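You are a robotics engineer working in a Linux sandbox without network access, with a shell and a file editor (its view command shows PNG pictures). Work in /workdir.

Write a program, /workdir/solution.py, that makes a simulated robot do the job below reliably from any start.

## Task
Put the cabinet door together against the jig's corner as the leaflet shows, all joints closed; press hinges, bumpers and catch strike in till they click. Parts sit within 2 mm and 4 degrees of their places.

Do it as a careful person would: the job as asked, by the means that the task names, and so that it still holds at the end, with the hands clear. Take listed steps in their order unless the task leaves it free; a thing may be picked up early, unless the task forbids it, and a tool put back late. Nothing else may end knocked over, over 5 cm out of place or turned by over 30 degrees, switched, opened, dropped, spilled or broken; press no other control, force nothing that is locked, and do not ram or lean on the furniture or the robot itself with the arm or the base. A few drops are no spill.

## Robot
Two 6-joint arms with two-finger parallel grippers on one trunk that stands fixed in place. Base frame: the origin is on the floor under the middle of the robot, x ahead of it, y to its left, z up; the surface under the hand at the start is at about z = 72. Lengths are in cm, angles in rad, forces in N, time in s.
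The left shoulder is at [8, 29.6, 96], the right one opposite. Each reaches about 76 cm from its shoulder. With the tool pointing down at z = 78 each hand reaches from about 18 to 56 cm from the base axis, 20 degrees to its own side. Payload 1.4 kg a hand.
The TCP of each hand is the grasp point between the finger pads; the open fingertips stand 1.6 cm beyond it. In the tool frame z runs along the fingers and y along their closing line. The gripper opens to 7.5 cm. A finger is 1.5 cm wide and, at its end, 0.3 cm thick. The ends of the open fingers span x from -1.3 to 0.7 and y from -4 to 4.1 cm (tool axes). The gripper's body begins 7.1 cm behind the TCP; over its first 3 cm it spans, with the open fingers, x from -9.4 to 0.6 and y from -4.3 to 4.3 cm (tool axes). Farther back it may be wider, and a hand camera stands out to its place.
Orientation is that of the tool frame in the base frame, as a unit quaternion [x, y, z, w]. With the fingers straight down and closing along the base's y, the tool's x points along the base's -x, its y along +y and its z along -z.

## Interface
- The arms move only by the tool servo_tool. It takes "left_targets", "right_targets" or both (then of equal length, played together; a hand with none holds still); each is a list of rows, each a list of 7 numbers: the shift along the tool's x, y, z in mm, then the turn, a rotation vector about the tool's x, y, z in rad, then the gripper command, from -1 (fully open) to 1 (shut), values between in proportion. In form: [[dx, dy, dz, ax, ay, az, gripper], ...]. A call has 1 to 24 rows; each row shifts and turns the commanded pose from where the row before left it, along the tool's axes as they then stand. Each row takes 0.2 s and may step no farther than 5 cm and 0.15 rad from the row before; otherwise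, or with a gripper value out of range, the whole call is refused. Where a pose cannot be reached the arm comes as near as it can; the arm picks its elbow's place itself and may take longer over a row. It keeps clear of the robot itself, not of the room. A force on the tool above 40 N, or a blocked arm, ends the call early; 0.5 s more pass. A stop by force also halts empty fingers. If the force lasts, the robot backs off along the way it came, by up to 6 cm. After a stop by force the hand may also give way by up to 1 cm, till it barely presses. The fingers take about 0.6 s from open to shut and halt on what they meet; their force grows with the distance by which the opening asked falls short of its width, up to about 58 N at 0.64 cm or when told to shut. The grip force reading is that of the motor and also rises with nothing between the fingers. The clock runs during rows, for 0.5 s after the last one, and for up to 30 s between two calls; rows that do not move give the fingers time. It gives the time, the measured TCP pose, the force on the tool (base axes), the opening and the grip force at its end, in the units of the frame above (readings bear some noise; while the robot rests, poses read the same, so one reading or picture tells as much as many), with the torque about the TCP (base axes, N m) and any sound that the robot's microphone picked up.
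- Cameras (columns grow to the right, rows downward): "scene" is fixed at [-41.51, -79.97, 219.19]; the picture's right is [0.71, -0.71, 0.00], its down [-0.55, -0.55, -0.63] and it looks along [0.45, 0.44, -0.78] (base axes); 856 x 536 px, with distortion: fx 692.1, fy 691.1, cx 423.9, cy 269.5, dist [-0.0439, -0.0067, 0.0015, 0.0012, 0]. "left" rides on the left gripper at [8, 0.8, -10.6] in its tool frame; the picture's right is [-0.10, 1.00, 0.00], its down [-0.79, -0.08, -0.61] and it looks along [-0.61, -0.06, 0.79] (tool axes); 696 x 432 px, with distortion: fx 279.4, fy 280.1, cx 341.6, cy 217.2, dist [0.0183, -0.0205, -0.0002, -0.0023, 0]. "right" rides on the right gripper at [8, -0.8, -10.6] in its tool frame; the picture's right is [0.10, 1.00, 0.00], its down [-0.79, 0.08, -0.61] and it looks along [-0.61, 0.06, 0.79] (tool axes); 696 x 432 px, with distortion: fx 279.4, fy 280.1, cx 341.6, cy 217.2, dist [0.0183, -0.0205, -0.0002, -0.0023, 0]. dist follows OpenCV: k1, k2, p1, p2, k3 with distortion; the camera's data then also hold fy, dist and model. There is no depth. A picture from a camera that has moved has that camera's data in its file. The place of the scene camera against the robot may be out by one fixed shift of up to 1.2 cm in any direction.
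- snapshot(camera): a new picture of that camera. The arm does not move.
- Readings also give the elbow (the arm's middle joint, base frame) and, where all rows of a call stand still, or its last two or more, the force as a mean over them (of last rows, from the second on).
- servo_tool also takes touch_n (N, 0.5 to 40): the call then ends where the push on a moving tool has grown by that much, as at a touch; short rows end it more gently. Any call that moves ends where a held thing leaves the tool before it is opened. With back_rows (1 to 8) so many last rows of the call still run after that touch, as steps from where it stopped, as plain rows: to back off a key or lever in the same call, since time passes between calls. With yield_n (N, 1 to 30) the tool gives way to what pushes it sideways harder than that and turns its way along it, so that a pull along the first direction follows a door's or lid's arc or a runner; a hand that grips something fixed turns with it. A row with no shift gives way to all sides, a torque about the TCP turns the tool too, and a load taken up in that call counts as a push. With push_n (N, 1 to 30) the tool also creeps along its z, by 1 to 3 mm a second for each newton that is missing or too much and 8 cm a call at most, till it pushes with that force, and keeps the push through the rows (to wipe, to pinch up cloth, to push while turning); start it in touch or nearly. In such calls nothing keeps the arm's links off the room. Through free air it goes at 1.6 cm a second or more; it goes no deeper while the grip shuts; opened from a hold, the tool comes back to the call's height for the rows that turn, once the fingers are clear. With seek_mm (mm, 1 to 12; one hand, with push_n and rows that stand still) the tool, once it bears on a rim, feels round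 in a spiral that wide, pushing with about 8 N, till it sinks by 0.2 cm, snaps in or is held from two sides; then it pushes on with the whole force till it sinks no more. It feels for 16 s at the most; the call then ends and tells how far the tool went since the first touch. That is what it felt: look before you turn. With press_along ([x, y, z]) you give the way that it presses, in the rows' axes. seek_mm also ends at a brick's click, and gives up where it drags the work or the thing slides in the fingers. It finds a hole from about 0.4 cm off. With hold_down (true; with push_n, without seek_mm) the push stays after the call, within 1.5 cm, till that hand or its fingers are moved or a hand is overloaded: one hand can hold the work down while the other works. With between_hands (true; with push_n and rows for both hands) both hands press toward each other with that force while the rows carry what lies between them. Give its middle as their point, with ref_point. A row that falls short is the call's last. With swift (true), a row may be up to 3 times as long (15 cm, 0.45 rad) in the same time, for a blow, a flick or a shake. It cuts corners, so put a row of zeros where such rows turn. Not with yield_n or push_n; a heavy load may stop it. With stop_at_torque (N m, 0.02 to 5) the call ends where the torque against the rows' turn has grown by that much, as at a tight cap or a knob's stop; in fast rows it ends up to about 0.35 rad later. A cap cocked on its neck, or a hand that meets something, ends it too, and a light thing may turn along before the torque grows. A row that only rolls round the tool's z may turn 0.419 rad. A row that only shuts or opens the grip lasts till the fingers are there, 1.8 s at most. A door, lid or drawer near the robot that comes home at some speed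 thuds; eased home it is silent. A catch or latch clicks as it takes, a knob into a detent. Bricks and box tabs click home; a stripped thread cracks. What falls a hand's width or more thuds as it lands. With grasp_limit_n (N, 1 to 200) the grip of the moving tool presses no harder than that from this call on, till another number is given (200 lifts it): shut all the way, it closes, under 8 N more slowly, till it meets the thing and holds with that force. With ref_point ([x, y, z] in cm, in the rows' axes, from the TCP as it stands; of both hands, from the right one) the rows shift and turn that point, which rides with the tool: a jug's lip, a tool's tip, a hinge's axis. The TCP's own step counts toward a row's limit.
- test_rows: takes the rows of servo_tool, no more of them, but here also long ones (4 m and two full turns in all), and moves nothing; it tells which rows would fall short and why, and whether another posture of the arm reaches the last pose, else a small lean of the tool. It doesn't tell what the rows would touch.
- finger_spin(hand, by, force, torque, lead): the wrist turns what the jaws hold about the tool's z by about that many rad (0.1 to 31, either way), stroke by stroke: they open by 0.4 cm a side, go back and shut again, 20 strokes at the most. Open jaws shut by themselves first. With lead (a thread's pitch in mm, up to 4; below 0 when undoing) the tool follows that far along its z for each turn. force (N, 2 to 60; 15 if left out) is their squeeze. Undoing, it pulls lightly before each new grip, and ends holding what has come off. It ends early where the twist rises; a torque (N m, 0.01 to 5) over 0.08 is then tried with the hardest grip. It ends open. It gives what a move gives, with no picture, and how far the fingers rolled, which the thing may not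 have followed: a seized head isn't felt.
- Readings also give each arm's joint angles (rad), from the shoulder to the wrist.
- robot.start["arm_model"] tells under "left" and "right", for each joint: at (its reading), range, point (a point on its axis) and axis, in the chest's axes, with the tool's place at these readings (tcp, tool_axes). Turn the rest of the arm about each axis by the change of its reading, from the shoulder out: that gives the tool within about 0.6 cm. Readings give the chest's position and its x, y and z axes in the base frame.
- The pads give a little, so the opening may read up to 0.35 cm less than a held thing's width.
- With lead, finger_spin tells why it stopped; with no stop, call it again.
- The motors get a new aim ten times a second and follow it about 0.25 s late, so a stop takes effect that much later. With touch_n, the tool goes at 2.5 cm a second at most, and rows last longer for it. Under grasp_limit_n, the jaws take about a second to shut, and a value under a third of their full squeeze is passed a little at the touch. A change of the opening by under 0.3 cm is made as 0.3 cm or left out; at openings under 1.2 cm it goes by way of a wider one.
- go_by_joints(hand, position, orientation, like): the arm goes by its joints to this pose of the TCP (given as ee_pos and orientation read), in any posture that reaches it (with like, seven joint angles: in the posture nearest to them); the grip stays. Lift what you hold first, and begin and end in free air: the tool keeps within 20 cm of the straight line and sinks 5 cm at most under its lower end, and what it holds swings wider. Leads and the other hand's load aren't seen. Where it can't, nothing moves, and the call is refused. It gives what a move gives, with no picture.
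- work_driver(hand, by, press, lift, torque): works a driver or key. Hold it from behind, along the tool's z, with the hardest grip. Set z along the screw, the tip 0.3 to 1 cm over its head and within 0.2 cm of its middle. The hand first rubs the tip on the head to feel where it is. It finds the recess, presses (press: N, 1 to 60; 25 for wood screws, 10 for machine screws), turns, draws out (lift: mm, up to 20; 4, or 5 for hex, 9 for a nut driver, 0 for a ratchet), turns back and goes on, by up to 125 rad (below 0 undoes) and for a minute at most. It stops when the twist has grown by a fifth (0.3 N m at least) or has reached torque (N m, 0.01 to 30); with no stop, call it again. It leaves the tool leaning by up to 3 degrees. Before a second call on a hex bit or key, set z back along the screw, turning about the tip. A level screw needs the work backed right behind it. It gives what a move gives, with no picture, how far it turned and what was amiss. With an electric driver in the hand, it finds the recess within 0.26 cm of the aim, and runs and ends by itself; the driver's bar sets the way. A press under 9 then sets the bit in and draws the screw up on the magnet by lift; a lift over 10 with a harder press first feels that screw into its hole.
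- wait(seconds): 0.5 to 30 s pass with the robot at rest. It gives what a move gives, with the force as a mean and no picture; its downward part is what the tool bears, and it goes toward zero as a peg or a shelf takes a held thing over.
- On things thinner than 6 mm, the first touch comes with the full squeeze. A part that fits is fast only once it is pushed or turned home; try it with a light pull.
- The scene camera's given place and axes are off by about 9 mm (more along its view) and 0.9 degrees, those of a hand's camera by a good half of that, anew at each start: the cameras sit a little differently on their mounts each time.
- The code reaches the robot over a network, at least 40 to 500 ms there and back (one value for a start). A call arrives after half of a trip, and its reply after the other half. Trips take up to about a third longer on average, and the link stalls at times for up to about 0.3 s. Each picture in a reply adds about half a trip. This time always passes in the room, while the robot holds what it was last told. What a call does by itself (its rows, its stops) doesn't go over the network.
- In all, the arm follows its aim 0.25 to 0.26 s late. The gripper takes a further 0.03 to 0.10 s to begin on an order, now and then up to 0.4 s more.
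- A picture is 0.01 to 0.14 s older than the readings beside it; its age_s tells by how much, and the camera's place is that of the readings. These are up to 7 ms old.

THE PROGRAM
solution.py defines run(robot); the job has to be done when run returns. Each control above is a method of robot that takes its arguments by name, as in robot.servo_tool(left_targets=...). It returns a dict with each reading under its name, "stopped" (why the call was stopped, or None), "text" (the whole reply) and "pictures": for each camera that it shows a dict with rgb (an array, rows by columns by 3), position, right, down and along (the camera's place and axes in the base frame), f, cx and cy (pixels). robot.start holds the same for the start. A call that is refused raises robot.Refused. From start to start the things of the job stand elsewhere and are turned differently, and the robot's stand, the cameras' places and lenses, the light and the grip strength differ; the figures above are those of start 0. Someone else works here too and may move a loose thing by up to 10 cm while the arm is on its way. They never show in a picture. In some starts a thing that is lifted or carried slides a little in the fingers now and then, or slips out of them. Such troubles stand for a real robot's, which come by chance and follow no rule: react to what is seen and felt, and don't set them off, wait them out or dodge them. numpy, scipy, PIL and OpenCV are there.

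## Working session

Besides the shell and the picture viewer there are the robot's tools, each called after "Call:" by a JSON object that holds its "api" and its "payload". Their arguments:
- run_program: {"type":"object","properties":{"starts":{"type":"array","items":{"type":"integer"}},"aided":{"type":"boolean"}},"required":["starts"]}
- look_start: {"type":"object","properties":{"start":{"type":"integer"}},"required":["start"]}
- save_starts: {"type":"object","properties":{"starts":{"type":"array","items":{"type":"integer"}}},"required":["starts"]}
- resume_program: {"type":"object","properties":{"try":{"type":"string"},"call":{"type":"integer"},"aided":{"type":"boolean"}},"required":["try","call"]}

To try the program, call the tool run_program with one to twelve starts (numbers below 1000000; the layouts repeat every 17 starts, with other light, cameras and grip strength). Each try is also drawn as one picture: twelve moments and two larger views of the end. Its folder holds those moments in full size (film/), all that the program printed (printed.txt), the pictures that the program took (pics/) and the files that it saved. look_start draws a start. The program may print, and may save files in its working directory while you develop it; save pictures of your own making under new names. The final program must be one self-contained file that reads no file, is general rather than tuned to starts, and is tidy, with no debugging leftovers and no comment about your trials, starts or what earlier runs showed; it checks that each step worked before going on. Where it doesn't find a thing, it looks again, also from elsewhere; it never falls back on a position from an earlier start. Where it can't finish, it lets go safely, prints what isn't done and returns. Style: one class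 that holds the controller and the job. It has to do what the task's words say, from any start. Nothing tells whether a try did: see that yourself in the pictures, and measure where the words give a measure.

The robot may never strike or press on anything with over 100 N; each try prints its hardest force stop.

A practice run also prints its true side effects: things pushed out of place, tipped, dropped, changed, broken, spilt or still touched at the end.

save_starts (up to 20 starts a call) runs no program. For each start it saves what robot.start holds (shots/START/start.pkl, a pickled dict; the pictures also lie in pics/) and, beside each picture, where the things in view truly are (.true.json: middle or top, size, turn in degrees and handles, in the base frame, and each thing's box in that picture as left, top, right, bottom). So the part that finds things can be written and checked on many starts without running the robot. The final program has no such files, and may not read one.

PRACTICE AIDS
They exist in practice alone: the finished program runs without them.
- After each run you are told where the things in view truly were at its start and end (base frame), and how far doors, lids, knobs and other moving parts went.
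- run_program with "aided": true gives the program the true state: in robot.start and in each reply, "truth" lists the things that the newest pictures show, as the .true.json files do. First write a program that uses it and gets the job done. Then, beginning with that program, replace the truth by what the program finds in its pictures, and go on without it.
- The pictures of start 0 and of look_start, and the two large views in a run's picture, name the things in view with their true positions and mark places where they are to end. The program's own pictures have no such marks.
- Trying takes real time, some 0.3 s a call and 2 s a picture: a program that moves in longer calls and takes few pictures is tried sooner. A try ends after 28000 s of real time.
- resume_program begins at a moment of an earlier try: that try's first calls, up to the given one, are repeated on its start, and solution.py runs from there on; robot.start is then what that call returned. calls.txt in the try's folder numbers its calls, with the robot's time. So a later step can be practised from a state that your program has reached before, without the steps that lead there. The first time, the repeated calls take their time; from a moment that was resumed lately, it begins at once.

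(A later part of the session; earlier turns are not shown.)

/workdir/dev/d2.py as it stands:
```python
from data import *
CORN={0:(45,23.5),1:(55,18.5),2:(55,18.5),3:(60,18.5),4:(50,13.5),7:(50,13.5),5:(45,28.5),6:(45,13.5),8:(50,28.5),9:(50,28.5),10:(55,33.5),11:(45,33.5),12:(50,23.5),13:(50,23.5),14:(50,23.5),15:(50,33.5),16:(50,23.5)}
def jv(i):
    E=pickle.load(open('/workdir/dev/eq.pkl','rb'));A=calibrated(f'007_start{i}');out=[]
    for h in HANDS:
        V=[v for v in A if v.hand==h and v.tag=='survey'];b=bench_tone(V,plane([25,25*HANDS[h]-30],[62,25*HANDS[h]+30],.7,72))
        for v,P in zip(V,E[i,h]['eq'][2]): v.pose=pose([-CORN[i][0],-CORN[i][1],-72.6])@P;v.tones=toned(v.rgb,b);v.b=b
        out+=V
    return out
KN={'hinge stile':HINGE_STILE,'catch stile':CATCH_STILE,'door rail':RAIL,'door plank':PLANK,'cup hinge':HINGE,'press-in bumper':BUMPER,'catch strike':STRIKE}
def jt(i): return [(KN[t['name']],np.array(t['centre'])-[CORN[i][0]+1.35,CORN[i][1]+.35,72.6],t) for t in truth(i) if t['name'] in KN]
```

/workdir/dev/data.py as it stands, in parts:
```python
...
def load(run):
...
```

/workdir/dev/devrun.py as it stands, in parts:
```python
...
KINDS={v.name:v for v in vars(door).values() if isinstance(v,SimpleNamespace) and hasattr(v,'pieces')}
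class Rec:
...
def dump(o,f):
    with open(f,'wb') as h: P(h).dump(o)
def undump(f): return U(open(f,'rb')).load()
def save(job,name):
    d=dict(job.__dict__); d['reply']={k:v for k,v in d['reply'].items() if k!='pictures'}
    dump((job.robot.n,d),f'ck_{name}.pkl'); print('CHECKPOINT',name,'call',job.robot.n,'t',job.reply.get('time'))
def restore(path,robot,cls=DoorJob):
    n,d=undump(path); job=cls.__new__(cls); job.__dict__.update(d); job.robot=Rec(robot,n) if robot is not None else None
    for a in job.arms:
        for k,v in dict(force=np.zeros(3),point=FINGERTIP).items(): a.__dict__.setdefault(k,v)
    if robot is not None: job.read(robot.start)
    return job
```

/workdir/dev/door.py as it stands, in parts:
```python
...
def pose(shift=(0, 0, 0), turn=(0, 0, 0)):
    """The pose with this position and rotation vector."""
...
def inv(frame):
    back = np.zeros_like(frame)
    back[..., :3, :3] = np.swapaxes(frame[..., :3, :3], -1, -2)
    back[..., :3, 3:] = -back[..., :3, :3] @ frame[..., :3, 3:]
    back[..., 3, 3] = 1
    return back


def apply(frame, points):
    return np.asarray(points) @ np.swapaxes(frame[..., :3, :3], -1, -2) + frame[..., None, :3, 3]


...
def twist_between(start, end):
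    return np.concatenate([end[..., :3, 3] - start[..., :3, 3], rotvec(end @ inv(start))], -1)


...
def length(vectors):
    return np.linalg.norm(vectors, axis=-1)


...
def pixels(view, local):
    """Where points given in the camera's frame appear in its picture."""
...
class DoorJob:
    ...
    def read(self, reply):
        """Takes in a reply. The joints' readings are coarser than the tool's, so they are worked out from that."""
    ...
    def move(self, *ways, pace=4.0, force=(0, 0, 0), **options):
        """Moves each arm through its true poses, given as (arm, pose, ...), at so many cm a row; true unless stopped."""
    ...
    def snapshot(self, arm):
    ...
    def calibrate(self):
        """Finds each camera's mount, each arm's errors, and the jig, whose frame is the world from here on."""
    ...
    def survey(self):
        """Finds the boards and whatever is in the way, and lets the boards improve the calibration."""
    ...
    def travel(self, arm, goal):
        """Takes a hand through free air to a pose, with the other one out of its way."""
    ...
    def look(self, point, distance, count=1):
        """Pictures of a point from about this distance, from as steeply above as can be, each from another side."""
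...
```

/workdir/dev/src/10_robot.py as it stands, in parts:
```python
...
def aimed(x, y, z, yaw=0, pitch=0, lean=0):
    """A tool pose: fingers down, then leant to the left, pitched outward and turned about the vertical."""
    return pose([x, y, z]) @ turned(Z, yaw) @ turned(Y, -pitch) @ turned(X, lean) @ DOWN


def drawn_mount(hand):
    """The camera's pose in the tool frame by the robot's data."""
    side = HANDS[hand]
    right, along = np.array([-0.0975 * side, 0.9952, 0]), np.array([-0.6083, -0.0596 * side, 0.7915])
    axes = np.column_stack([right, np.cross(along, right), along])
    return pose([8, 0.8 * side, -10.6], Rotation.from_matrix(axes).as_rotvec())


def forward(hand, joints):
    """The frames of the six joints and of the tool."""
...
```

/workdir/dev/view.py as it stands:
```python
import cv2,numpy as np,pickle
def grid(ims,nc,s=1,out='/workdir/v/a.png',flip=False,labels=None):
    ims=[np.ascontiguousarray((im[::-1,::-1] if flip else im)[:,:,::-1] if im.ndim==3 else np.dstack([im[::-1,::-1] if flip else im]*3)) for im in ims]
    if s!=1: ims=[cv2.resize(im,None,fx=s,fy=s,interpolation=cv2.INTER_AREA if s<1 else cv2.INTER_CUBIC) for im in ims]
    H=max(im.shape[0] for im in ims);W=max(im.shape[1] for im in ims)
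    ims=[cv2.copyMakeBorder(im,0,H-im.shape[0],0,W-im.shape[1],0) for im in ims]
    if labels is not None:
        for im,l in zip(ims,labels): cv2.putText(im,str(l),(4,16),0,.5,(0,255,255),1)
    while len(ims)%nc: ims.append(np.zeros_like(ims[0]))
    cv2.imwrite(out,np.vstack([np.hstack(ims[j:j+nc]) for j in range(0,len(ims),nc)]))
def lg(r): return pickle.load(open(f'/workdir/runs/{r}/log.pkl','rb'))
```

Call:
{"api": "resume_program", "payload": {"try": "019_start7", "call": 388}}

```text
start 7: the program ran to its end; ended at 668 s after 49 calls; force stops 0; side effects: none; picture: runs/022_start7/film.png
truly, at the start (base frame, cm): hinge stile middle [40.6, 30.8, 72.9], turned -1.0 degrees; catch stile middle [37.5, 21.2, 72.9], turned -179.0 degrees; door rail middle [30.2, 39.6, 72.9], turned -101.0 degrees; door rail middle [54.0, 41.6, 72.9], turned -90.0 degrees; door plank middle [34.0, -21.6, 73.2], turned 4.0 degrees; door plank middle [35.8, -28.9, 73.2], turned 4.0 degrees; door plank middle [33.3, -36.6, 73.2], turned -4.0 degrees; cup hinge middle [52.1, -35.3, 73.1], turned 18.0 degrees; cup hinge middle [59.2, -45.1, 73.1], turned 178.0 degrees; press-in bumper middle [38.7, -44.2, 72.7], turned -24.0 degrees; catch strike middle [51.4, -28.1, 72.9], turned -115.0 degrees; press-in bumper middle [65.3, -31.5, 72.7], turned -179.0 degrees; leg socket middle [32.5, -58.5, 74.0], turned -97.0 degrees; leg socket middle [41.5, -58.5, 74.0], turned -82.0 degrees; leg socket middle [32.5, -67.5, 74.0], turned -85.0 degrees; leg socket middle [41.5, -67.5, 74.0], turned -93.0 degrees
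truly, at the end (base frame, cm): hinge stile middle [49.0, 0.0, 73.5], turned -90.0 degrees; catch stile middle [31.5, 0.0, 73.5], turned -90.0 degrees; door rail middle [40.2, 11.5, 73.5], turned -90.0 degrees; door rail middle [40.2, -11.3, 73.5], turned 90.0 degrees; door plank middle [44.8, 0.1, 73.5], turned 90.0 degrees; door plank middle [40.4, 0.1, 73.5], turned 90.0 degrees; door plank middle [35.9, 0.1, 73.5], turned -90.0 degrees; door leaflet middle [63.4, 2.5, 85.3], turned -90.0 degrees
[598] plan catch stile right cost 9.5 5.4 stop 0 of 1 [-21.8  -14.5    0.95] tool z [ 0.71  0.01 -0.71] at [-0.   -3.13  1.08]
[605] confirm catch stile 0.82 [0.09 0.15 0.   0.   0.   0.  ] [-14.13   7.35   0.35]
[612]  down [ 0.01 -0.06 -0.01 -0.    0.    0.  ]
[612]  settled [ 0.01 -0.06 -0.01 -0.    0.    0.  ]
[614]  closed 5.47 51.3 [-0.03  0.01  0.05 -0.    0.    0.  ]
[616] confirm catch stile 0.47 [-0.15 -0.06  0.09  0.    0.01  0.01] [-14.67   6.65   3.11]
[616]  in hand False 5.47 [-0.01 -3.15  1.13]
[623] confirm catch stile 0.5 [ 0.02 -0.34  0.12 -0.01 -0.   -0.  ] [-22.52 -15.54   3.42]
[623]  in hand False 5.47 [-0.01 -3.15  1.13]
[630]  put [ 0.01  0.1  -0.06  0.01 -0.   -0.  ]
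[633] confirm catch stile 0.95 [0.06 0.31 0.   0.   0.   0.01] [-21.74 -14.19   0.95]
[646]  push catch stile [0. 1. 0.] right cost 2.5 tool [-0.07  0.25 -0.97] [-0.97 -0.26 -0.  ] travel 0.20 [-0.   -0.02 -0.1 ]
[647]  slid [ 0.28  0.09  0.15  0.   -0.    0.  ] [2.4, -2.8, -0.2] None
[649]  pushed [ 0.14  0.13  0.12  0.01  0.   -0.01] [0.1, -6.7, 3.8] None
[652] confirm catch stile 0.89 [ 0.17  0.03  0.    0.    0.   -0.  ] [-21.56 -13.97   0.95]
[660]  push catch stile [1. 0. 0.] right cost 3.3 tool [ 0.25 -0.07 -0.97] [-0.26 -0.97 -0.  ] travel 1.31 [-0.12  0.06 -0.1 ]
[662]  slid [ 0.17  0.33  0.32  0.   -0.    0.01] [-0.7, 0.6, 3.0] None
[664]  pushed [ 0.24  0.32  0.33  0.   -0.01  0.01] [-5.3, 0.5, 2.1] None
[667] confirm catch stile 0.58 [ 0.17  0.05  0.    0.    0.   -0.  ] [-20.08 -13.92   0.95]
CHECKPOINT d call 437 t 668.2
```

```bash
cd /workdir/dev; cat data.py; python - <<'E'
from d2 import *
for i in range(17):
    T=jt(i);print(i,CORN[i],' | '.join('%s (%.1f,%.1f,%.1f) y%d t%d [r %.0f,%.0f]'%(k.name[:5],*c,t['yaw'],t['tilt'],*t['centre'][:2]) for k,c,t in T if k.rims is None))
E
```

```text
import os; os.environ['OPENBLAS_NUM_THREADS']='1'
from door import *
import pickle,glob,time,sys,json
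from view import grid as show
cv2.setNumThreads(1)
np.set_printoptions(precision=3,suppress=True,linewidth=220)
JI=[0,1,3,4,5,6]
def read_joints(r,h):
    T=pose(r[h+'_ee_pos'],Rotation.from_quat(r[h+'_orientation']).as_rotvec())
    F=forward(h,np.array(r[h+'_joint angles'])[JI])[-1]
    return inverse(h,nudged(T,twist_between(T,F)*[0,0,0,.5,.5,.5]))
def mkview(h,pic,r,drift,tag):
    q=read_joints(r,h)
    v=SimpleNamespace(hand=h,rgb=pic['rgb'],lens=np.array([[pic['f'],0,pic['cx']-.5],[0,pic['fy'],pic['cy']-.5],[0,0,1]]),distortion=np.array(pic['dist'],float),joints=q,terms=error_terms(h,q,drift),opening=r[h+'_opening'],tag=tag)
    v.pose=forward(h,q)[-1]@drawn_mount(h); return v
def load(run):
    d=f'/workdir/runs/{run}';V=[]
    if os.path.exists(d+'/calls.pkl'):
        st,log=pickle.load(open(d+'/calls.pkl','rb'));files={h:iter(sorted(glob.glob(f'{d}/pics/*_{h}.png'),key=lambda f:int(os.path.basename(f).split('_')[0]))[1:]) for h in HANDS};last=st;drift={h:np.zeros(6) for h in HANDS}
        for j,(n,kw,r,tag) in enumerate(log):
            if n=='snapshot':
                h=kw['camera'];pic=dict(r['pictures'][h]);pic['rgb']=cv2.imread(next(files[h]))[:,:,::-1].copy();V.append(mkview(h,pic,last,drift[h],tag))
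            elif 'left_ee_pos' in r:
                for h in HANDS: drift[h]=np.clip(drift[h]+(read_joints(r,h)-read_joints(last,h))/.004,-1,1)
                last=r
    else:
        L=pickle.load(open(d+'/log.pkl','rb'));qp={}
        for s in L['shots']:
            h=s['hand'];q=read_joints(s['read'],h);V.append(mkview(h,s['pic'],s['read'],np.clip((q-qp.get(h,q))/.004,-1,1),s['tag']));qp[h]=q
    return V
def cal(run,tags=None):
    V=load(run);out={};P={}
    for h in HANDS:
        t=time.time();m,e=mount_from_fingers(h,[v for v in V if v.hand==h and v.tag=='finger' and v.opening>3]);M=nudged(drawn_mount(h),m)
        I=[i for i,v in enumerate(V) if v.hand==h and (v.tag not in('finger','grip') if tags is None else v.tag in tags)];S=[V[i] for i in I]
        for v in S: v.clear=clear_of_gripper(v,M);v.pose=forward(h,v.joints)[-1]@M
        x,mis=calibration(S,m,np.r_[.015,.015,.02,.0007,.0007,.001],73.);out[h]=x;P.update(zip(I,modelled_cameras(S,x)[0]))
        print(run,h,'fing %.2f mis %.2f t %.1f'%(e,mis,time.time()-t),np.degrees(x[:6]).round(2),np.degrees(x[12:18]).round(2))
    pickle.dump((out,P),open(f'/workdir/runs/{run}/cal.pkl','wb'))
def calibrated(run):
    V=load(run);x,P=pickle.load(open(f'/workdir/runs/{run}/cal.pkl','rb'))
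    for i,v in enumerate(V):
        y=x[v.hand];v.mount=nudged(drawn_mount(v.hand),y[18:24]);v.clear=clear_of_gripper(v,v.mount)
        v.model=forward(v.hand,v.joints+(v.terms*y[:18].reshape(3,6)).sum(0))[-1]@v.mount;v.pose=P.get(i,v.model)
    return V
if __name__=='__main__':
    for r in sys.argv[1:]: cal(r)
def truth(i):
    th={}
    for k in (i%17,i%17+17):
      for c in ('scene','left','right'):
        for t in json.load(open(f'/workdir/shots/{k}/pics/000_{c}.true.json'))['things']:
            th[(t['name'],tuple(np.round(t['centre'])))]=t
    return [t for k,t in sorted(th.items())]
def draw(v,shape,T,im=None,col=(255,0,0),s=1):
    im=cv2.resize(v.rgb,None,fx=s,fy=s,interpolation=cv2.INTER_CUBIC) if im is None else im
    e=silhouette(v,shape.pieces,inv(v.pose)@T) if shape.rims is None else shape.rims
    sp,ok=project(v,apply(T,e[:,0]))
    for p in (sp[ok]+.5)*s-.5: cv2.circle(im,tuple(np.round(p*4).astype(int)),4,col,-1,shift=2)
    return im
0 (45, 23.5) catch (4.0,-60.6,0.3) y-87 t0 [r 50,-37] | hinge (-16.5,-60.5,0.5) y-143 t105 [r 30,-37] | hinge (15.4,-44.0,0.5) y139 t105 [r 62,-20] | bumpe (-0.1,-37.0,0.1) y46 t90 [r 46,-13] | bumpe (0.9,-50.0,0.1) y37 t90 [r 47,-26]
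1 (55, 18.5) catch (15.7,-50.0,0.3) y-58 t0 [r 72,-31] | hinge (-2.6,-39.5,3.3) y-89 t0 [r 54,-21] | hinge (-1.5,-52.8,0.5) y-153 t105 [r 55,-34] | bumpe (-6.9,-63.6,0.1) y82 t90 [r 50,-45] | bumpe (-5.1,-17.6,0.7) y81 t90 [r 51,1]
2 (55, 18.5) catch (-2.1,-16.1,0.9) y-102 t0 [r 54,3] | hinge (-9.6,-58.8,0.5) y-79 t105 [r 47,-40] | hinge (-0.4,-41.7,0.5) y-28 t105 [r 56,-23] | bumpe (-6.5,-27.2,0.7) y-131 t90 [r 50,-8] | bumpe (17.6,-39.5,0.1) y70 t90 [r 74,-21]
3 (60, 18.5) catch (12.6,-42.2,0.3) y-67 t0 [r 74,-23] | hinge (-11.1,-59.1,0.5) y-87 t105 [r 50,-40] | hinge (14.4,-56.6,0.5) y-41 t105 [r 76,-38] | bumpe (-13.8,-22.0,0.7) y150 t90 [r 48,-3] | bumpe (-2.0,-54.8,0.1) y161 t90 [r 59,-36]
4 (50, 13.5) catch (-9.4,-30.0,0.9) y-56 t0 [r 42,-16] | hinge (-16.8,-59.6,0.5) y81 t105 [r 35,-46] | hinge (7.8,-57.2,0.5) y-97 t105 [r 59,-43] | bumpe (-16.6,-22.9,0.7) y141 t90 [r 35,-9] | bumpe (17.1,-38.4,0.1) y-149 t90 [r 68,-24]
5 (45, 28.5) hinge (6.2,-59.8,0.5) y-86 t105 [r 53,-31] | hinge (10.4,-45.0,0.5) y-161 t105 [r 57,-16] | bumpe (-5.9,-16.8,0.7) y-69 t90 [r 40,12] | bumpe (0.6,-44.9,0.1) y165 t90 [r 47,-16]
6 (45, 13.5) catch (-18.1,-16.1,0.9) y-2 t0 [r 28,-2] | hinge (7.2,-57.2,0.5) y157 t105 [r 54,-43] | hinge (13.9,-59.9,0.5) y62 t105 [r 60,-46] | bumpe (0.1,-51.8,0.1) y-100 t90 [r 46,-38] | bumpe (12.1,-35.9,0.1) y-6 t90 [r 58,-22]
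7 (50, 13.5) catch (0.0,-42.0,0.3) y-115 t0 [r 51,-28] | hinge (0.8,-49.1,0.5) y18 t105 [r 52,-35] | hinge (7.9,-59.0,0.5) y178 t105 [r 59,-45] | bumpe (-12.6,-58.1,0.1) y-24 t90 [r 39,-44] | bumpe (13.9,-45.4,0.1) y-179 t90 [r 65,-32]
8 (50, 28.5) catch (-8.1,-16.7,0.9) y124 t0 [r 43,12] | hinge (-22.5,-61.9,0.5) y158 t105 [r 29,-33] | hinge (11.6,-51.4,1.1) y-109 t93 [r 63,-22] | bumpe (-1.0,-46.2,0.1) y-133 t90 [r 50,-17] | bumpe (12.9,-41.0,0.1) y43 t90 [r 64,-12]
9 (50, 28.5) catch (15.9,-49.0,0.3) y-62 t0 [r 67,-20] | hinge (-11.6,-60.2,0.5) y96 t105 [r 40,-31] | hinge (11.2,-56.5,0.5) y-107 t105 [r 63,-28] | bumpe (-3.6,-11.1,0.7) y-167 t90 [r 48,18] | bumpe (16.7,-44.0,0.1) y-122 t90 [r 68,-15]
10 (55, 33.5) catch (1.8,-41.9,0.3) y46 t0 [r 58,-8] | hinge (-9.5,-61.9,0.5) y-10 t105 [r 47,-28] | hinge (10.6,-48.7,0.5) y-151 t105 [r 67,-15] | bumpe (-7.6,-25.4,0.7) y174 t90 [r 49,8] | bumpe (3.4,-56.0,0.1) y166 t90 [r 60,-22]
11 (45, 33.5) catch (-5.2,-7.5,0.9) y-163 t0 [r 41,26] | hinge (6.1,-53.2,0.5) y109 t105 [r 52,-19] | hinge (16.5,-46.0,0.5) y101 t105 [r 63,-12] | bumpe (-0.6,-13.1,0.7) y-127 t90 [r 46,21] | bumpe (15.4,-53.7,0.1) y-53 t90 [r 62,-20]
12 (50, 23.5) catch (-7.1,-17.9,0.9) y123 t0 [r 44,6] | hinge (9.1,-35.8,0.7) y-149 t103 [r 60,-12] | hinge (10.6,-53.9,0.5) y-175 t105 [r 62,-30] | bumpe (-1.0,-54.2,0.1) y-73 t90 [r 50,-30] | bumpe (-0.9,-33.0,0.1) y89 t90 [r 50,-9]
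13 (50, 23.5) catch (-7.9,-64.2,0.3) y73 t0 [r 44,-40] | hinge (0.0,-43.0,0.5) y23 t105 [r 51,-19] | hinge (13.7,-54.5,0.5) y-54 t105 [r 65,-31] | bumpe (4.9,-57.6,0.1) y-99 t90 [r 56,-34] | bumpe (9.0,-42.2,0.1) y-141 t90 [r 60,-18]
14 (50, 23.5) catch (0.4,-45.8,0.3) y-156 t0 [r 52,-22] | hinge (12.7,-40.2,0.5) y-112 t105 [r 64,-16] | hinge (14.6,-49.8,0.5) y-140 t105 [r 66,-26] | bumpe (-13.0,-14.0,0.7) y-80 t90 [r 38,10] | bumpe (-2.4,-18.4,0.7) y-125 t90 [r 49,6]
15 (50, 33.5) catch (-1.6,-41.1,0.3) y100 t0 [r 50,-7] | hinge (-15.1,-61.5,0.5) y-151 t105 [r 36,-28] | hinge (15.1,-52.8,0.5) y-69 t105 [r 66,-19] | bumpe (-17.0,-16.9,0.7) y-112 t90 [r 34,17] | bumpe (2.6,-35.8,0.1) y-46 t90 [r 54,-2]
16 (50, 23.5) catch (-7.1,-25.5,0.9) y-160 t0 [r 44,-2] | hinge (-0.4,-54.4,0.5) y121 t105 [r 51,-30] | hinge (16.1,-39.2,0.5) y-12 t105 [r 67,-15] | bumpe (-17.1,-60.6,0.1) y-22 t90 [r 34,-37] | bumpe (-2.5,-42.4,0.1) y-41 t90 [r 49,-18]
```

```bash
cd /workdir/dev; ls ../runs/022_start7/pics/*.png; python - <<'E'
from view import *
import glob
F=sorted(glob.glob('/workdir/runs/022_start7/pics/*.png'))[-4:]
grid([cv2.imread(f)[:,:,::-1] for f in F],2,flip=True)
E
```

```text
../runs/022_start7/pics/447_right.png
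../runs/022_start7/pics/456_right.png
../runs/022_start7/pics/459_right.png
../runs/022_start7/pics/470_right.png
../runs/022_start7/pics/484_right.png
../runs/022_start7/pics/494_right.png
```

View /workdir/v/a.png

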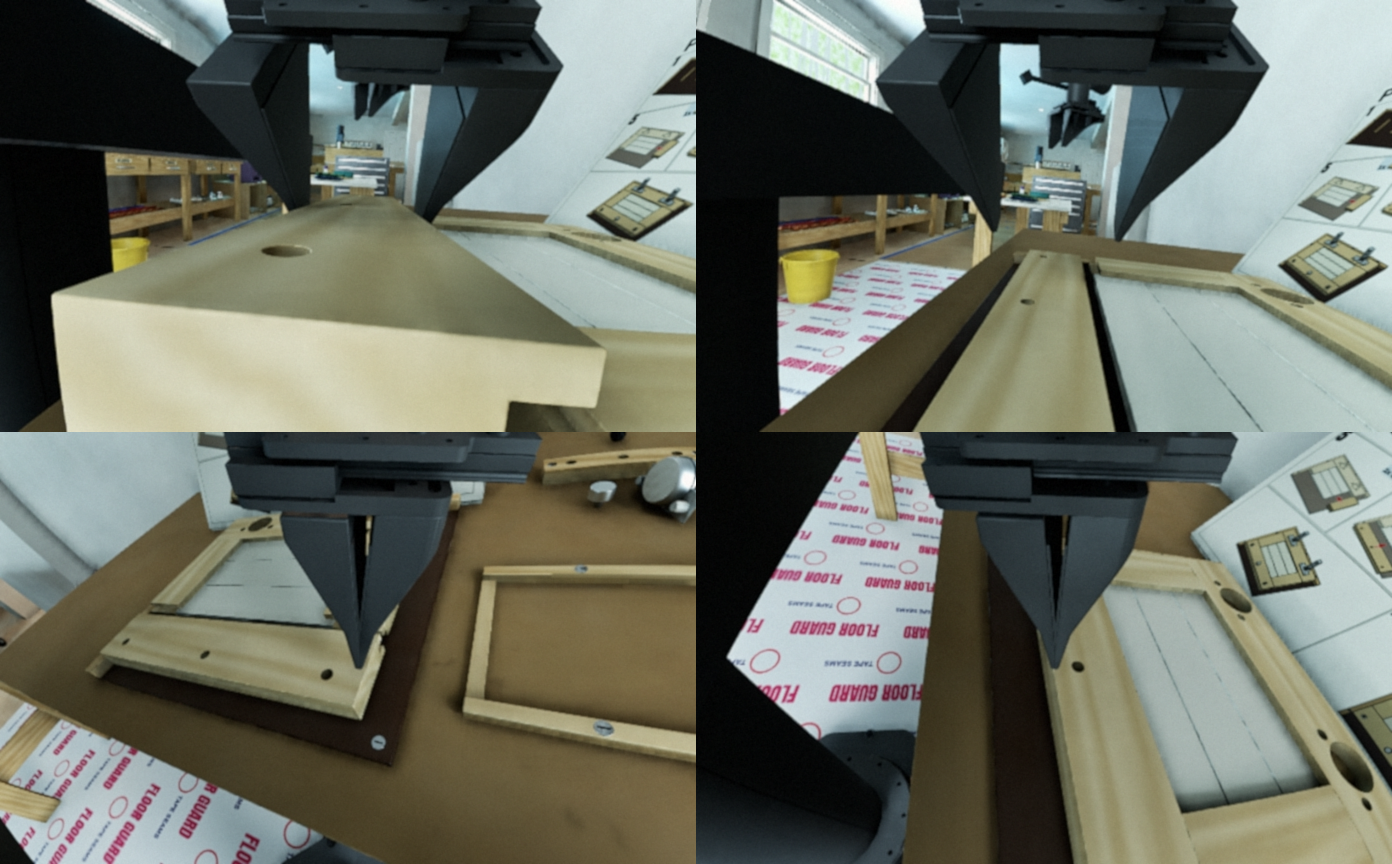

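```bash
cd /workdir/dev; python - <<'E'
from d2 import *
import pickle
pickle.dump({i:[(k.name,c,t['yaw'],t['tilt']) for k,c,t in jt(i)] for i in range(17)},open('lay.pkl','wb'))
E
cat >> devrun.py <<'E'
def layout(robot):
    """which of the 17 layouts, by the folder's name"""
    i=int(os.getcwd().split('start')[-1])%17
    return i,pickle.load(open('/workdir/dev/lay.pkl','rb'))[i]
E
cd ..; cat > solution.py <<'E'
import sys; sys.path.insert(0,'/workdir/dev')
from devrun import *
def run(robot):
    j=DoorJob(Rec(robot)); j.calibrate(); j.survey()
    j.read(j.robot.wait(seconds=.5));save(j,'cal')
    i,T=layout(robot)
    sweep=[v for p in ([-15,22,0],[8,20,0],[-13,-14,0],[8,-38,0],[10,-52,0],[-2,-58,0],[-15,-52,0]) for v in j.look(np.array(p,float),27)]
    close=[(n,c,y,t,j.look(c,16,2)) for n,c,y,t in T if KINDS[n.replace('cup ','').replace('press-in ','').replace('door ','')].rims is None or 'rail' in n]
    dump((sweep,close),'looks.pkl')
    print(len(sweep),[len(c[-1]) for c in close])
E
```

```text
(no output)
```

Call:
{"api": "run_program", "payload": {"starts": [17,18,20,25,28,29]}}

```text
start 17: the program ran to its end; ended at 170 s after 90 calls; force stops 0; side effects: none; picture: runs/023_start17/film.png
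truly, at the start (base frame, cm): hinge stile middle [38.8, 39.3, 72.9], turned 3.0 degrees; catch stile middle [31.5, 28.3, 72.9], turned 0.0 degrees; door rail middle [28.1, 50.5, 72.9], turned -85.0 degrees; door rail middle [45.5, 49.9, 72.9], turned -103.0 degrees; door plank middle [28.6, -12.9, 73.2], turned -4.0 degrees; door plank middle [30.5, -19.7, 73.2], turned 0.0 degrees; door plank middle [31.7, -27.5, 73.2], turned 4.0 degrees; cup hinge middle [29.9, -36.6, 73.1], turned -143.0 degrees; cup hinge middle [61.8, -20.2, 73.1], turned 139.0 degrees; press-in bumper middle [47.2, -26.2, 72.7], turned 37.0 degrees; catch strike middle [50.4, -36.7, 72.9], turned -87.0 degrees; press-in bumper middle [46.3, -13.2, 72.7], turned 46.0 degrees; cabinet leg middle [45.2, -46.2, 75.7], turned -90.0 degrees; leg socket middle [36.5, -48.5, 74.0], turned -82.0 degrees; cabinet leg middle [45.2, -39.8, 75.7], turned -90.0 degrees; cabinet leg middle [45.2, -52.6, 75.7], turned -90.0 degrees
truly, at the end (base frame, cm): hinge stile middle [38.8, 39.3, 72.9], turned 3.0 degrees; catch stile middle [31.5, 28.3, 72.9], turned 0.0 degrees; door rail middle [28.1, 50.5, 72.9], turned -85.0 degrees; door rail middle [45.5, 49.9, 72.9], turned -103.0 degrees; door plank middle [28.6, -12.9, 73.2], turned -4.0 degrees; door plank middle [30.5, -19.7, 73.2], turned 0.0 degrees; door plank middle [31.7, -27.5, 73.2], turned 4.0 degrees; cup hinge middle [29.9, -36.6, 73.1], turned -143.0 degrees; cup hinge middle [62.0, -19.9, 73.1], turned 139.0 degrees; press-in bumper middle [52.2, -34.7, 72.7], turned -83.0 degrees; catch strike middle [50.4, -36.7, 72.9], turned -87.0 degrees; press-in bumper middle [46.3, -13.2, 72.7], turned 46.0 degrees; cabinet leg middle [45.2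, -39.8, 75.7], turned -90.0 degrees; cabinet leg middle [45.2, -46.2, 75.7], turned -90.0 degrees; leg socket middle [36.5, -48.5, 74.0], turned -82.0 degrees; cabinet leg middle [45.2, -52.6, 75.7], turned -90.0 degrees
CHECKPOINT cal call 41 t 69.1
7 [2, 2, 2, 2, 2, 2, 2]

start 18: the program ran to its end; ended at 196 s after 95 calls; force stops 0; side effects: none; picture: runs/023_start18/film.png
truly, at the start (base frame, cm): hinge stile middle [51.3, 36.0, 72.9], turned -2.0 degrees; catch stile middle [42.4, 25.1, 72.9], turned 1.0 degrees; door rail middle [35.7, 44.1, 72.9], turned -91.0 degrees; door rail middle [57.6, 45.2, 72.9], turned -79.0 degrees; door plank middle [40.5, -17.2, 73.2], turned 0.0 degrees; door plank middle [40.5, -24.7, 73.2], turned 0.0 degrees; door plank middle [37.6, -36.2, 72.8], turned -1.0 degrees; cup hinge middle [53.7, -20.7, 75.9], turned -89.0 degrees; cup hinge middle [54.9, -33.9, 73.1], turned -153.0 degrees; press-in bumper middle [51.3, 1.3, 73.3], turned 81.0 degrees; catch strike middle [72.1, -31.2, 72.9], turned -58.0 degrees; press-in bumper middle [49.5, -44.7, 72.7], turned 82.0 degrees; leg socket middle [37.5, -53.5, 74.0], turned -97.0 degrees; leg socket middle [46.5, -53.5, 74.0], turned -82.0 degrees; leg socket middle [37.5, -62.5, 74.0], turned -85.0 degrees; cabinet leg middle [55.2, -44.8, 75.7], turned -90.0 degrees
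truly, at the end (base frame, cm): hinge stile middle [51.3, 36.0, 72.9], turned -2.0 degrees; catch stile middle [42.4, 25.1, 72.9], turned 1.0 degrees; door rail middle [35.7, 44.1, 72.9], turned -91.0 degrees; door rail middle [57.6, 45.2, 72.9], turned -79.0 degrees; door plank middle [40.5, -17.2, 73.2], turned 0.0 degrees; door plank middle [40.5, -24.7, 73.2], turned 0.0 degrees; door plank middle [37.6, -36.2, 72.8], turned -1.0 degrees; cup hinge middle [53.7, -20.7, 75.9], turned -89.0 degrees; cup hinge middle [54.9, -33.9, 73.1], turned -153.0 degrees; press-in bumper middle [51.3, 1.3, 73.3], turned 81.0 degrees; catch strike middle [72.1, -31.2, 72.9], turned -58.0 degrees; press-in bumper middle [49.5, -44.7, 72.7], turned 82.0 degrees; door leaflet middle [68.4, 7.5, 85.3], turned -90.0 degrees; leg socket middle [37.5, -53.5, 74.0], turned -97.0 degrees; leg socket middle [37.5, -62.5, 74.0], turned -85.0 degrees; leg socket middle [46.5, -53.5, 74.0], turned -82.0 degrees
CHECKPOINT cal call 41 t 70.4
7 [2, 2, 2, 2, 2, 2, 2]

start 20: the program ran to its end; ended at 242 s after 94 calls; force stops 0; side effects: none; picture: runs/023_start20/film.png
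truly, at the start (base frame, cm): hinge stile middle [52.5, 35.6, 72.9], turned 2.0 degrees; catch stile middle [47.9, 26.5, 72.9], turned 3.0 degrees; door rail middle [43.9, 45.6, 72.9], turned -95.0 degrees; door rail middle [63.2, 44.6, 72.9], turned -104.0 degrees; door plank middle [52.4, -17.3, 73.2], turned -4.0 degrees; door plank middle [47.7, -24.5, 73.2], turned 1.0 degrees; door plank middle [44.1, -31.8, 73.2], turned -1.0 degrees; cup hinge middle [75.8, -37.7, 73.1], turned -41.0 degrees; cup hinge middle [50.2, -40.2, 73.1], turned -87.0 degrees; press-in bumper middle [47.6, -3.1, 73.3], turned 150.0 degrees; catch strike middle [74.0, -23.3, 72.9], turned -67.0 degrees; press-in bumper middle [59.4, -35.9, 72.7], turned 161.0 degrees; leg socket middle [42.5, -53.5, 74.0], turned -97.0 degrees; leg socket middle [42.5, -62.5, 74.0], turned -85.0 degrees; leg socket middle [51.5, -53.5, 74.0], turned -82.0 degrees; cabinet leg middle [60.2, -44.8, 75.7], turned -90.0 degrees
truly, at the end (base frame, cm): hinge stile middle [52.5, 35.6, 72.9], turned 2.0 degrees; catch stile middle [47.9, 26.5, 72.9], turned 3.0 degrees; door rail middle [43.9, 45.6, 72.9], turned -95.0 degrees; door rail middle [63.2, 44.6, 72.9], turned -104.0 degrees; door plank middle [52.4, -17.3, 73.2], turned -4.0 degrees; door plank middle [47.7, -24.5, 73.2], turned 1.0 degrees; door plank middle [44.1, -31.8, 73.2], turned -1.0 degrees; cup hinge middle [75.8, -37.7, 73.1], turned -41.0 degrees; cup hinge middle [50.2, -40.2, 73.1], turned -87.0 degrees; press-in bumper middle [47.6, -3.1, 73.3], turned 150.0 degrees; catch strike middle [74.0, -23.3, 72.9], turned -67.0 degrees; press-in bumper middle [59.4, -35.9, 72.7], turned 161.0 degrees; cabinet leg middle [60.2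, -44.8, 75.7], turned -90.0 degrees; cabinet leg middle [60.2, -51.2, 75.7], turned -90.0 degrees; leg socket middle [51.5, -53.5, 74.0], turned -82.0 degrees; cabinet leg middle [60.2, -57.6, 75.7], turned -90.0 degrees
CHECKPOINT cal call 41 t 91.0
7 [2, 2, 2, 2, 2, 2, 2]

start 25: the program ran to its end; ended at 208 s after 92 calls; force stops 0; side effects: none; picture: runs/023_start25/film.png
truly, at the start (base frame, cm): hinge stile middle [42.2, 44.6, 72.9], turned 0.0 degrees; catch stile middle [36.5, 36.5, 72.9], turned -176.0 degrees; door rail middle [34.2, 54.7, 72.9], turned -93.0 degrees; door rail middle [50.2, 53.4, 72.9], turned -99.0 degrees; door plank middle [35.4, -7.4, 73.2], turned 7.0 degrees; door plank middle [36.2, -15.8, 73.2], turned 2.0 degrees; door plank middle [33.9, -24.5, 73.2], turned 1.0 degrees; cup hinge middle [28.9, -33.0, 73.1], turned 158.0 degrees; cup hinge middle [63.0, -22.5, 73.7], turned -109.0 degrees; press-in bumper middle [50.4, -17.3, 72.7], turned -133.0 degrees; catch strike middle [43.3, 12.2, 73.5], turned 124.0 degrees; press-in bumper middle [64.2, -12.1, 72.7], turned 43.0 degrees; leg socket middle [41.5, -43.5, 74.0], turned -82.0 degrees; leg socket middle [32.5, -43.5, 74.0], turned -97.0 degrees; cabinet leg middle [50.2, -41.2, 75.7], turned -90.0 degrees; cabinet leg middle [50.2, -47.6, 75.7], turned -90.0 degrees
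truly, at the end (base frame, cm): hinge stile middle [42.2, 44.6, 72.9], turned 0.0 degrees; catch stile middle [36.5, 36.5, 72.9], turned -176.0 degrees; door rail middle [34.2, 54.7, 72.9], turned -93.0 degrees; door rail middle [50.2, 53.4, 72.9], turned -99.0 degrees; door plank middle [35.3, -7.4, 73.2], turned 7.0 degrees; door plank middle [36.2, -15.8, 73.2], turned 2.0 degrees; door plank middle [33.9, -24.5, 73.2], turned 1.0 degrees; cup hinge middle [28.9, -33.0, 73.1], turned 158.0 degrees; cup hinge middle [63.0, -22.5, 73.7], turned -109.0 degrees; press-in bumper middle [50.4, -17.3, 72.7], turned -133.0 degrees; catch strike middle [43.3, 12.2, 73.5], turned 124.0 degrees; press-in bumper middle [64.2, -12.1, 72.7], turned 43.0 degrees; cabinet leg middle [50.2, -34.8, 75.7], turned -90.0 degrees; door leaflet middle [63.2, 16.8, 85.3], turned -89.0 degrees; cabinet leg middle [50.2, -41.2, 75.7], turned -90.0 degrees; cabinet leg middle [50.2, -47.6, 75.7], turned -90.0 degrees
CHECKPOINT cal call 41 t 78.5
7 [2, 2, 2, 2, 2, 2, 2]

start 28: the program ran to its end; ended at 205 s after 95 calls; force stops 0; side effects: none; picture: runs/023_start28/film.png
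truly, at the start (base frame, cm): hinge stile middle [39.7, 49.9, 72.9], turned 0.0 degrees; catch stile middle [33.3, 42.4, 72.9], turned 1.0 degrees; door rail middle [27.5, 59.2, 72.9], turned -91.0 degrees; door rail middle [51.5, 60.2, 72.9], turned -79.0 degrees; door plank middle [31.0, -0.7, 73.2], turned 0.0 degrees; door plank middle [29.7, -8.0, 73.2], turned 7.0 degrees; door plank middle [29.7, -21.0, 72.9], turned 6.0 degrees; cup hinge middle [52.5, -19.4, 73.1], turned 109.0 degrees; cup hinge middle [62.9, -12.1, 73.1], turned 101.0 degrees; press-in bumper middle [45.7, 20.8, 73.3], turned -127.0 degrees; catch strike middle [41.1, 26.4, 73.5], turned -163.0 degrees; press-in bumper middle [61.8, -19.8, 72.7], turned -53.0 degrees; cabinet leg middle [45.2, -36.2, 75.7], turned -90.0 degrees; cabinet leg middle [45.2, -42.6, 75.7], turned -90.0 degrees; cabinet leg middle [45.2, -29.8, 75.7], turned -90.0 degrees; leg socket middle [36.5, -38.5, 74.0], turned -82.0 degrees
truly, at the end (base frame, cm): hinge stile middle [39.7, 49.9, 72.9], turned 0.0 degrees; catch stile middle [33.3, 42.4, 72.9], turned 1.0 degrees; door rail middle [27.5, 59.2, 72.9], turned -91.0 degrees; door rail middle [51.5, 60.2, 72.9], turned -79.0 degrees; door plank middle [31.0, -0.7, 73.2], turned 0.0 degrees; door plank middle [29.7, -8.0, 73.2], turned 7.0 degrees; door plank middle [29.7, -21.0, 72.9], turned 6.0 degrees; cup hinge middle [52.5, -19.4, 73.1], turned 109.0 degrees; cup hinge middle [62.9, -12.1, 73.1], turned 101.0 degrees; press-in bumper middle [45.7, 20.8, 73.3], turned -127.0 degrees; catch strike middle [41.1, 26.4, 73.5], turned -163.0 degrees; press-in bumper middle [61.8, -19.8, 72.7], turned -53.0 degrees; cabinet leg middle [45.2, -29.8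, 75.7], turned -90.0 degrees; cabinet leg middle [45.2, -36.2, 75.7], turned -90.0 degrees; cabinet leg middle [45.2, -42.6, 75.7], turned -90.0 degrees; leg socket middle [36.5, -38.5, 74.0], turned -82.0 degrees
CHECKPOINT cal call 41 t 72.4
7 [2, 2, 2, 2, 2, 2, 2]

start 29: the program ran to its end; ended at 173 s after 91 calls; force stops 0; side effects: none; picture: runs/023_start29/film.png
truly, at the start (base frame, cm): hinge stile middle [43.5, 39.0, 72.9], turned 1.0 degrees; catch stile middle [36.9, 29.5, 72.9], turned -1.0 degrees; door rail middle [31.5, 47.2, 72.9], turned 89.0 degrees; door rail middle [53.4, 48.1, 72.9], turned 74.0 degrees; door plank middle [42.4, -11.8, 73.2], turned -3.0 degrees; door plank middle [34.4, -19.8, 73.2], turned 6.0 degrees; door plank middle [34.8, -31.7, 72.9], turned -11.0 degrees; cup hinge middle [60.5, -11.9, 73.3], turned -149.0 degrees; cup hinge middle [62.0, -30.0, 73.1], turned -175.0 degrees; press-in bumper middle [50.4, -30.3, 72.7], turned -73.0 degrees; catch strike middle [44.3, 6.0, 73.5], turned 123.0 degrees; press-in bumper middle [50.5, -9.2, 72.7], turned 89.0 degrees; leg socket middle [32.5, -48.5, 74.0], turned -97.0 degrees; leg socket middle [41.5, -48.5, 74.0], turned -82.0 degrees; leg socket middle [32.5, -57.5, 74.0], turned -85.0 degrees; leg socket middle [41.5, -57.5, 74.0], turned -93.0 degrees
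truly, at the end (base frame, cm): hinge stile middle [43.5, 39.0, 72.9], turned 1.0 degrees; catch stile middle [36.9, 29.5, 72.9], turned -1.0 degrees; door rail middle [31.5, 47.2, 72.9], turned 89.0 degrees; door rail middle [53.4, 48.1, 72.9], turned 74.0 degrees; door plank middle [42.4, -11.8, 73.2], turned -3.0 degrees; door plank middle [34.4, -19.8, 73.2], turned 6.0 degrees; door plank middle [34.8, -31.7, 72.9], turned -11.0 degrees; cup hinge middle [60.5, -11.9, 73.3], turned -149.0 degrees; press-in bumper middle [50.4, -30.3, 72.7], turned -73.0 degrees; catch strike middle [44.3, 6.0, 73.5], turned 123.0 degrees; press-in bumper middle [50.5, -9.2, 72.7], turned 89.0 degrees; door leaflet middle [63.4, 12.5, 85.3], turned -90.0 degrees; cabinet leg middle [50.2, -39.8, 75.7], turned -90.0 degrees; cabinet leg middle [50.2, -46.2, 75.7], turned -90.0 degrees
CHECKPOINT cal call 41 t 71.0
7 [2, 2, 2, 2, 2, 2, 2]
```

```bash
cd /workdir/dev; cat > h2.py <<'E'
from devrun import *
from view import grid as show
def kind_of(n): return KINDS[n.replace('cup ','').replace('press-in ','').replace('door ','')]
def crop(v,c,r=5,size=200):
    sp=pixels(v,apply(inv(v.pose),[c]))[0];s=r*v.lens[0,0]/length(v.pose[:3,3]-c)
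    M=np.array([[-s*2/size,0,sp[0]+s],[0,-s*2/size,sp[1]+s]],np.float32)
    return cv2.warpAffine(v.rgb,M,(size,size),flags=cv2.INTER_CUBIC|cv2.WARP_INVERSE_MAP),M
def data(s,run='023'):
    j=restore(f'/workdir/runs/{run}_start{s}/ck_cal.pkl',None);sweep,close=undump(f'/workdir/runs/{run}_start{s}/looks.pkl');return j,sweep,close
if __name__=='__main__':
    ims=[]
    for s in (17,18,20,25,28,29):
        j,sweep,close=data(s)
        for n,c,y,t,V in close:
            if 'rail' not in n: ims+=[crop(v,c,5.5 if 'hinge' in n else 3,150)[0] for v in V]
    show(ims,10)
E
python h2.py
```

```text
(no output)
```

View /workdir/v/a.png

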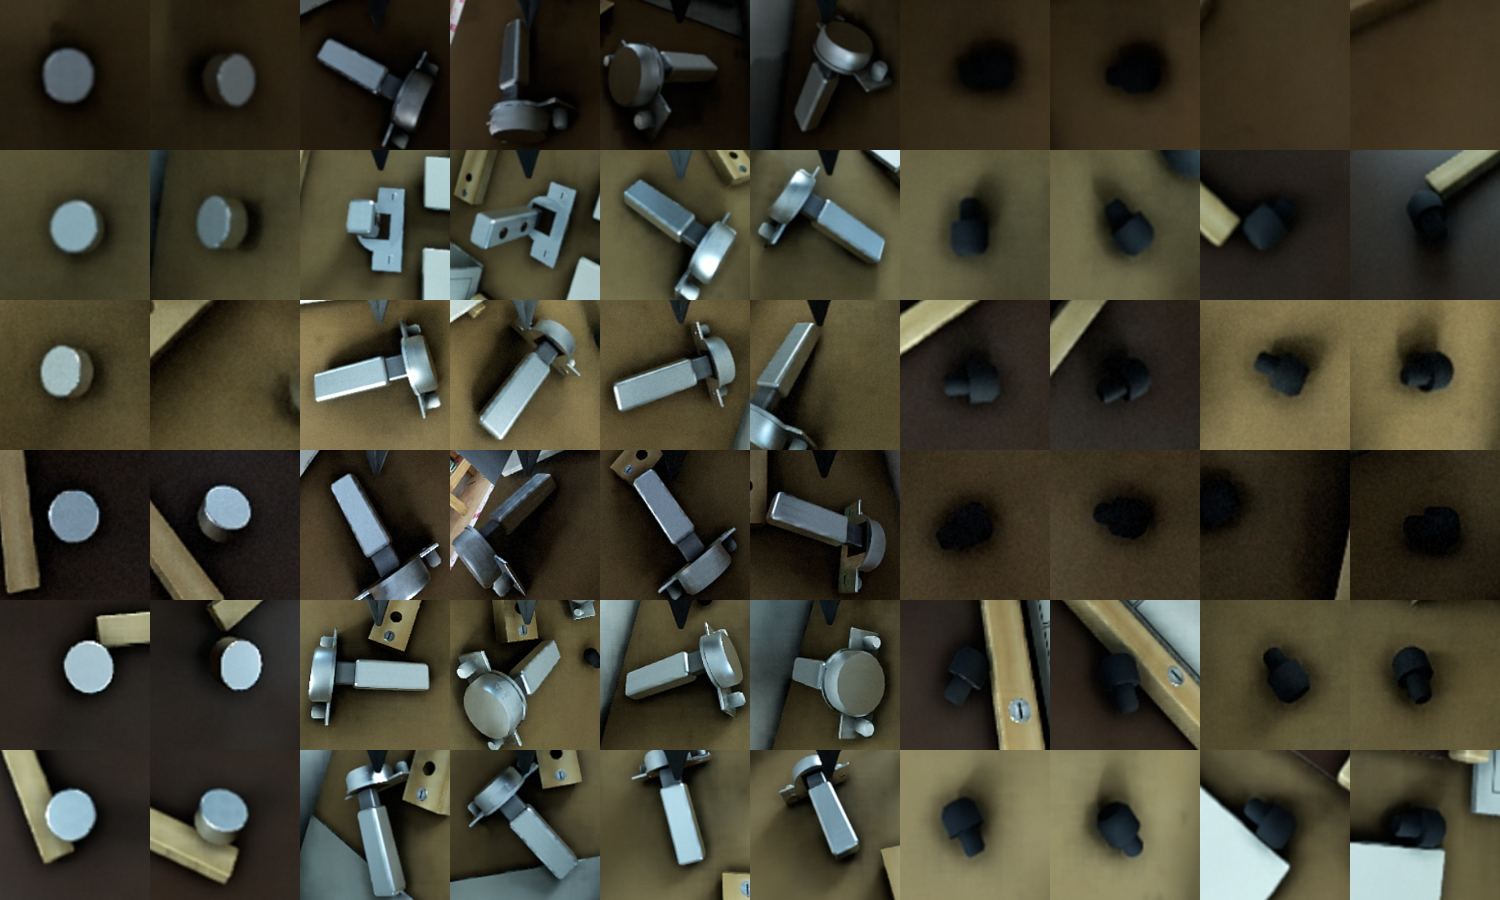

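```bash
cd /workdir/dev; cat ../runs/023_start20/pics/$(ls ../runs/023_start20/pics | grep json | tail -1); echo; head -c 1500 ../runs/023_start20/calls.txt | tail -c 300; echo; tail -42 ../runs/023_start20/calls.txt | cut -c1-150; python - <<'E'
from h2 import *
import glob
for s in (17,20,25):
    j,sweep,close=data(s);V=sweep+[v for c in close for v in c[-1]]
    F=sorted(glob.glob(f'/workdir/runs/023_start{s}/pics/*.json'),key=lambda f:int(os.path.basename(f).split('_')[0]))[-len(V):]
    out=[]
    for v,f in zip(V,F):
        d=json.load(open(f));P=forward(v.hand,v.joints)[-1]@drawn_mount(v.hand)
        out.append(length(np.array(d['position'])-P[:3,3]))
    print(s,np.array(out))
E
```

```text
{"position": [49.15, -29.7, 83.79], "right": [-0.581, 0.3709, -0.7245], "down": [0.2803, 0.9268, 0.2498], "along": [0.7641, -0.0579, -0.6424], "f": 279.4, "cx": 341.6, "cy": 217.2, "fy": 280.1, "dist": [0.0183, -0.0205, -0.0002, -0.0023, 0], "model": "radial", "age_s": 0.042}
 servo_tool
62 145.1 s snapshot
63 151.5 s servo_tool
64 156.3 s servo_tool
65 156.7 s snapshot
66 160.7 s servo_tool
67 161.2 s snapshot
68 164.6 s servo_tool
69 165.1 s snapshot
70 169.8 s servo_tool
71 170.3 s snapshot
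72 176.8 s servo_tool
73 182.6 s servo_tool
74 183.0 s snapshot
75 189.9 s ser
53 126.0 s snapshot
54 128.3 s servo_tool
55 128.8 s snapshot
56 131.1 s servo_tool
57 131.6 s snapshot
58 134.2 s servo_tool
59 134.7 s snapshot
60 141.1 s servo_tool
61 144.7 s servo_tool
62 145.1 s snapshot
63 151.5 s servo_tool
64 156.3 s servo_tool
65 156.7 s snapshot
66 160.7 s servo_tool
67 161.2 s snapshot
68 164.6 s servo_tool
69 165.1 s snapshot
70 169.8 s servo_tool
71 170.3 s snapshot
72 176.8 s servo_tool
73 182.6 s servo_tool
74 183.0 s snapshot
75 189.9 s servo_tool
76 191.3 s servo_tool
77 195.6 s servo_tool
78 196.1 s snapshot
79 199.5 s servo_tool
80 200.0 s snapshot
81 205.3 s servo_tool
82 205.8 s snapshot
83 212.2 s servo_tool
84 216.2 s servo_tool
85 216.6 s snapshot
86 221.6 s servo_tool
87 222.1 s snapshot
88 224.9 s servo_tool
89 225.4 s snapshot
90 230.9 s servo_tool
91 237.2 s servo_tool
92 237.6 s snapshot
93 241.3 s servo_tool
94 241.8 s snapshot
17 [0.19 0.23 0.26 0.22 0.06 0.07 0.05 0.05 0.06 0.08 0.05 0.06 0.08 0.16 0.15 0.15 0.15 0.1  0.13 0.09 0.04]
20 [0.61 0.51 0.66 0.11 0.03 0.07 0.05 0.05 1.45 0.08 0.08 0.02 0.94 0.62 0.5  0.68 0.53 0.5  0.58 0.12 0.07]
25 [0.15 0.12 0.21 0.16 0.11 0.06 0.07 0.1  0.12 0.05 0.02 0.08 0.08 0.1  0.07 0.13 0.15 0.09 0.09 0.78 0.04]
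```

```bash
cd /workdir; cat > solution.py <<'E'
import sys; sys.path.insert(0,'/workdir/dev')
from devrun import *
def run(robot):
    j=restore('/workdir/runs/023_start20/ck_cal.pkl',robot)
    a=j.right
    def watch(tag):
        T=a.tool;t=j.reply['time'];out=[]
        for k in range(4):
            j.read(j.robot.wait(seconds=.5));out.append('%.1fs %.2f/%.2f'%(j.reply['time']-t,length(twist_between(T,a.tool)[:3]),np.degrees(length(twist_between(T,a.tool)[3:]))))
        print(tag,out)
    for g in (aimed(-20,-30,14,0,20),aimed(5,-45,14,-10,55,20),aimed(-15,-50,14,60,0),aimed(-15,-20,14,-60,-20),aimed(-15,-20,14,0,10)):
        j.travel(a,g);watch('travel')
    for d in ([0,0,-2],[.3,0,0],[0,.3,0],[0,0,-.4],[0,3,0]):
        g=pose(d)@g;j.move((a,g),pace=1);watch('small')
    r=j.robot.snapshot(camera='right');print(r.keys(),r['text'])
E
```

```text
(no output)
```

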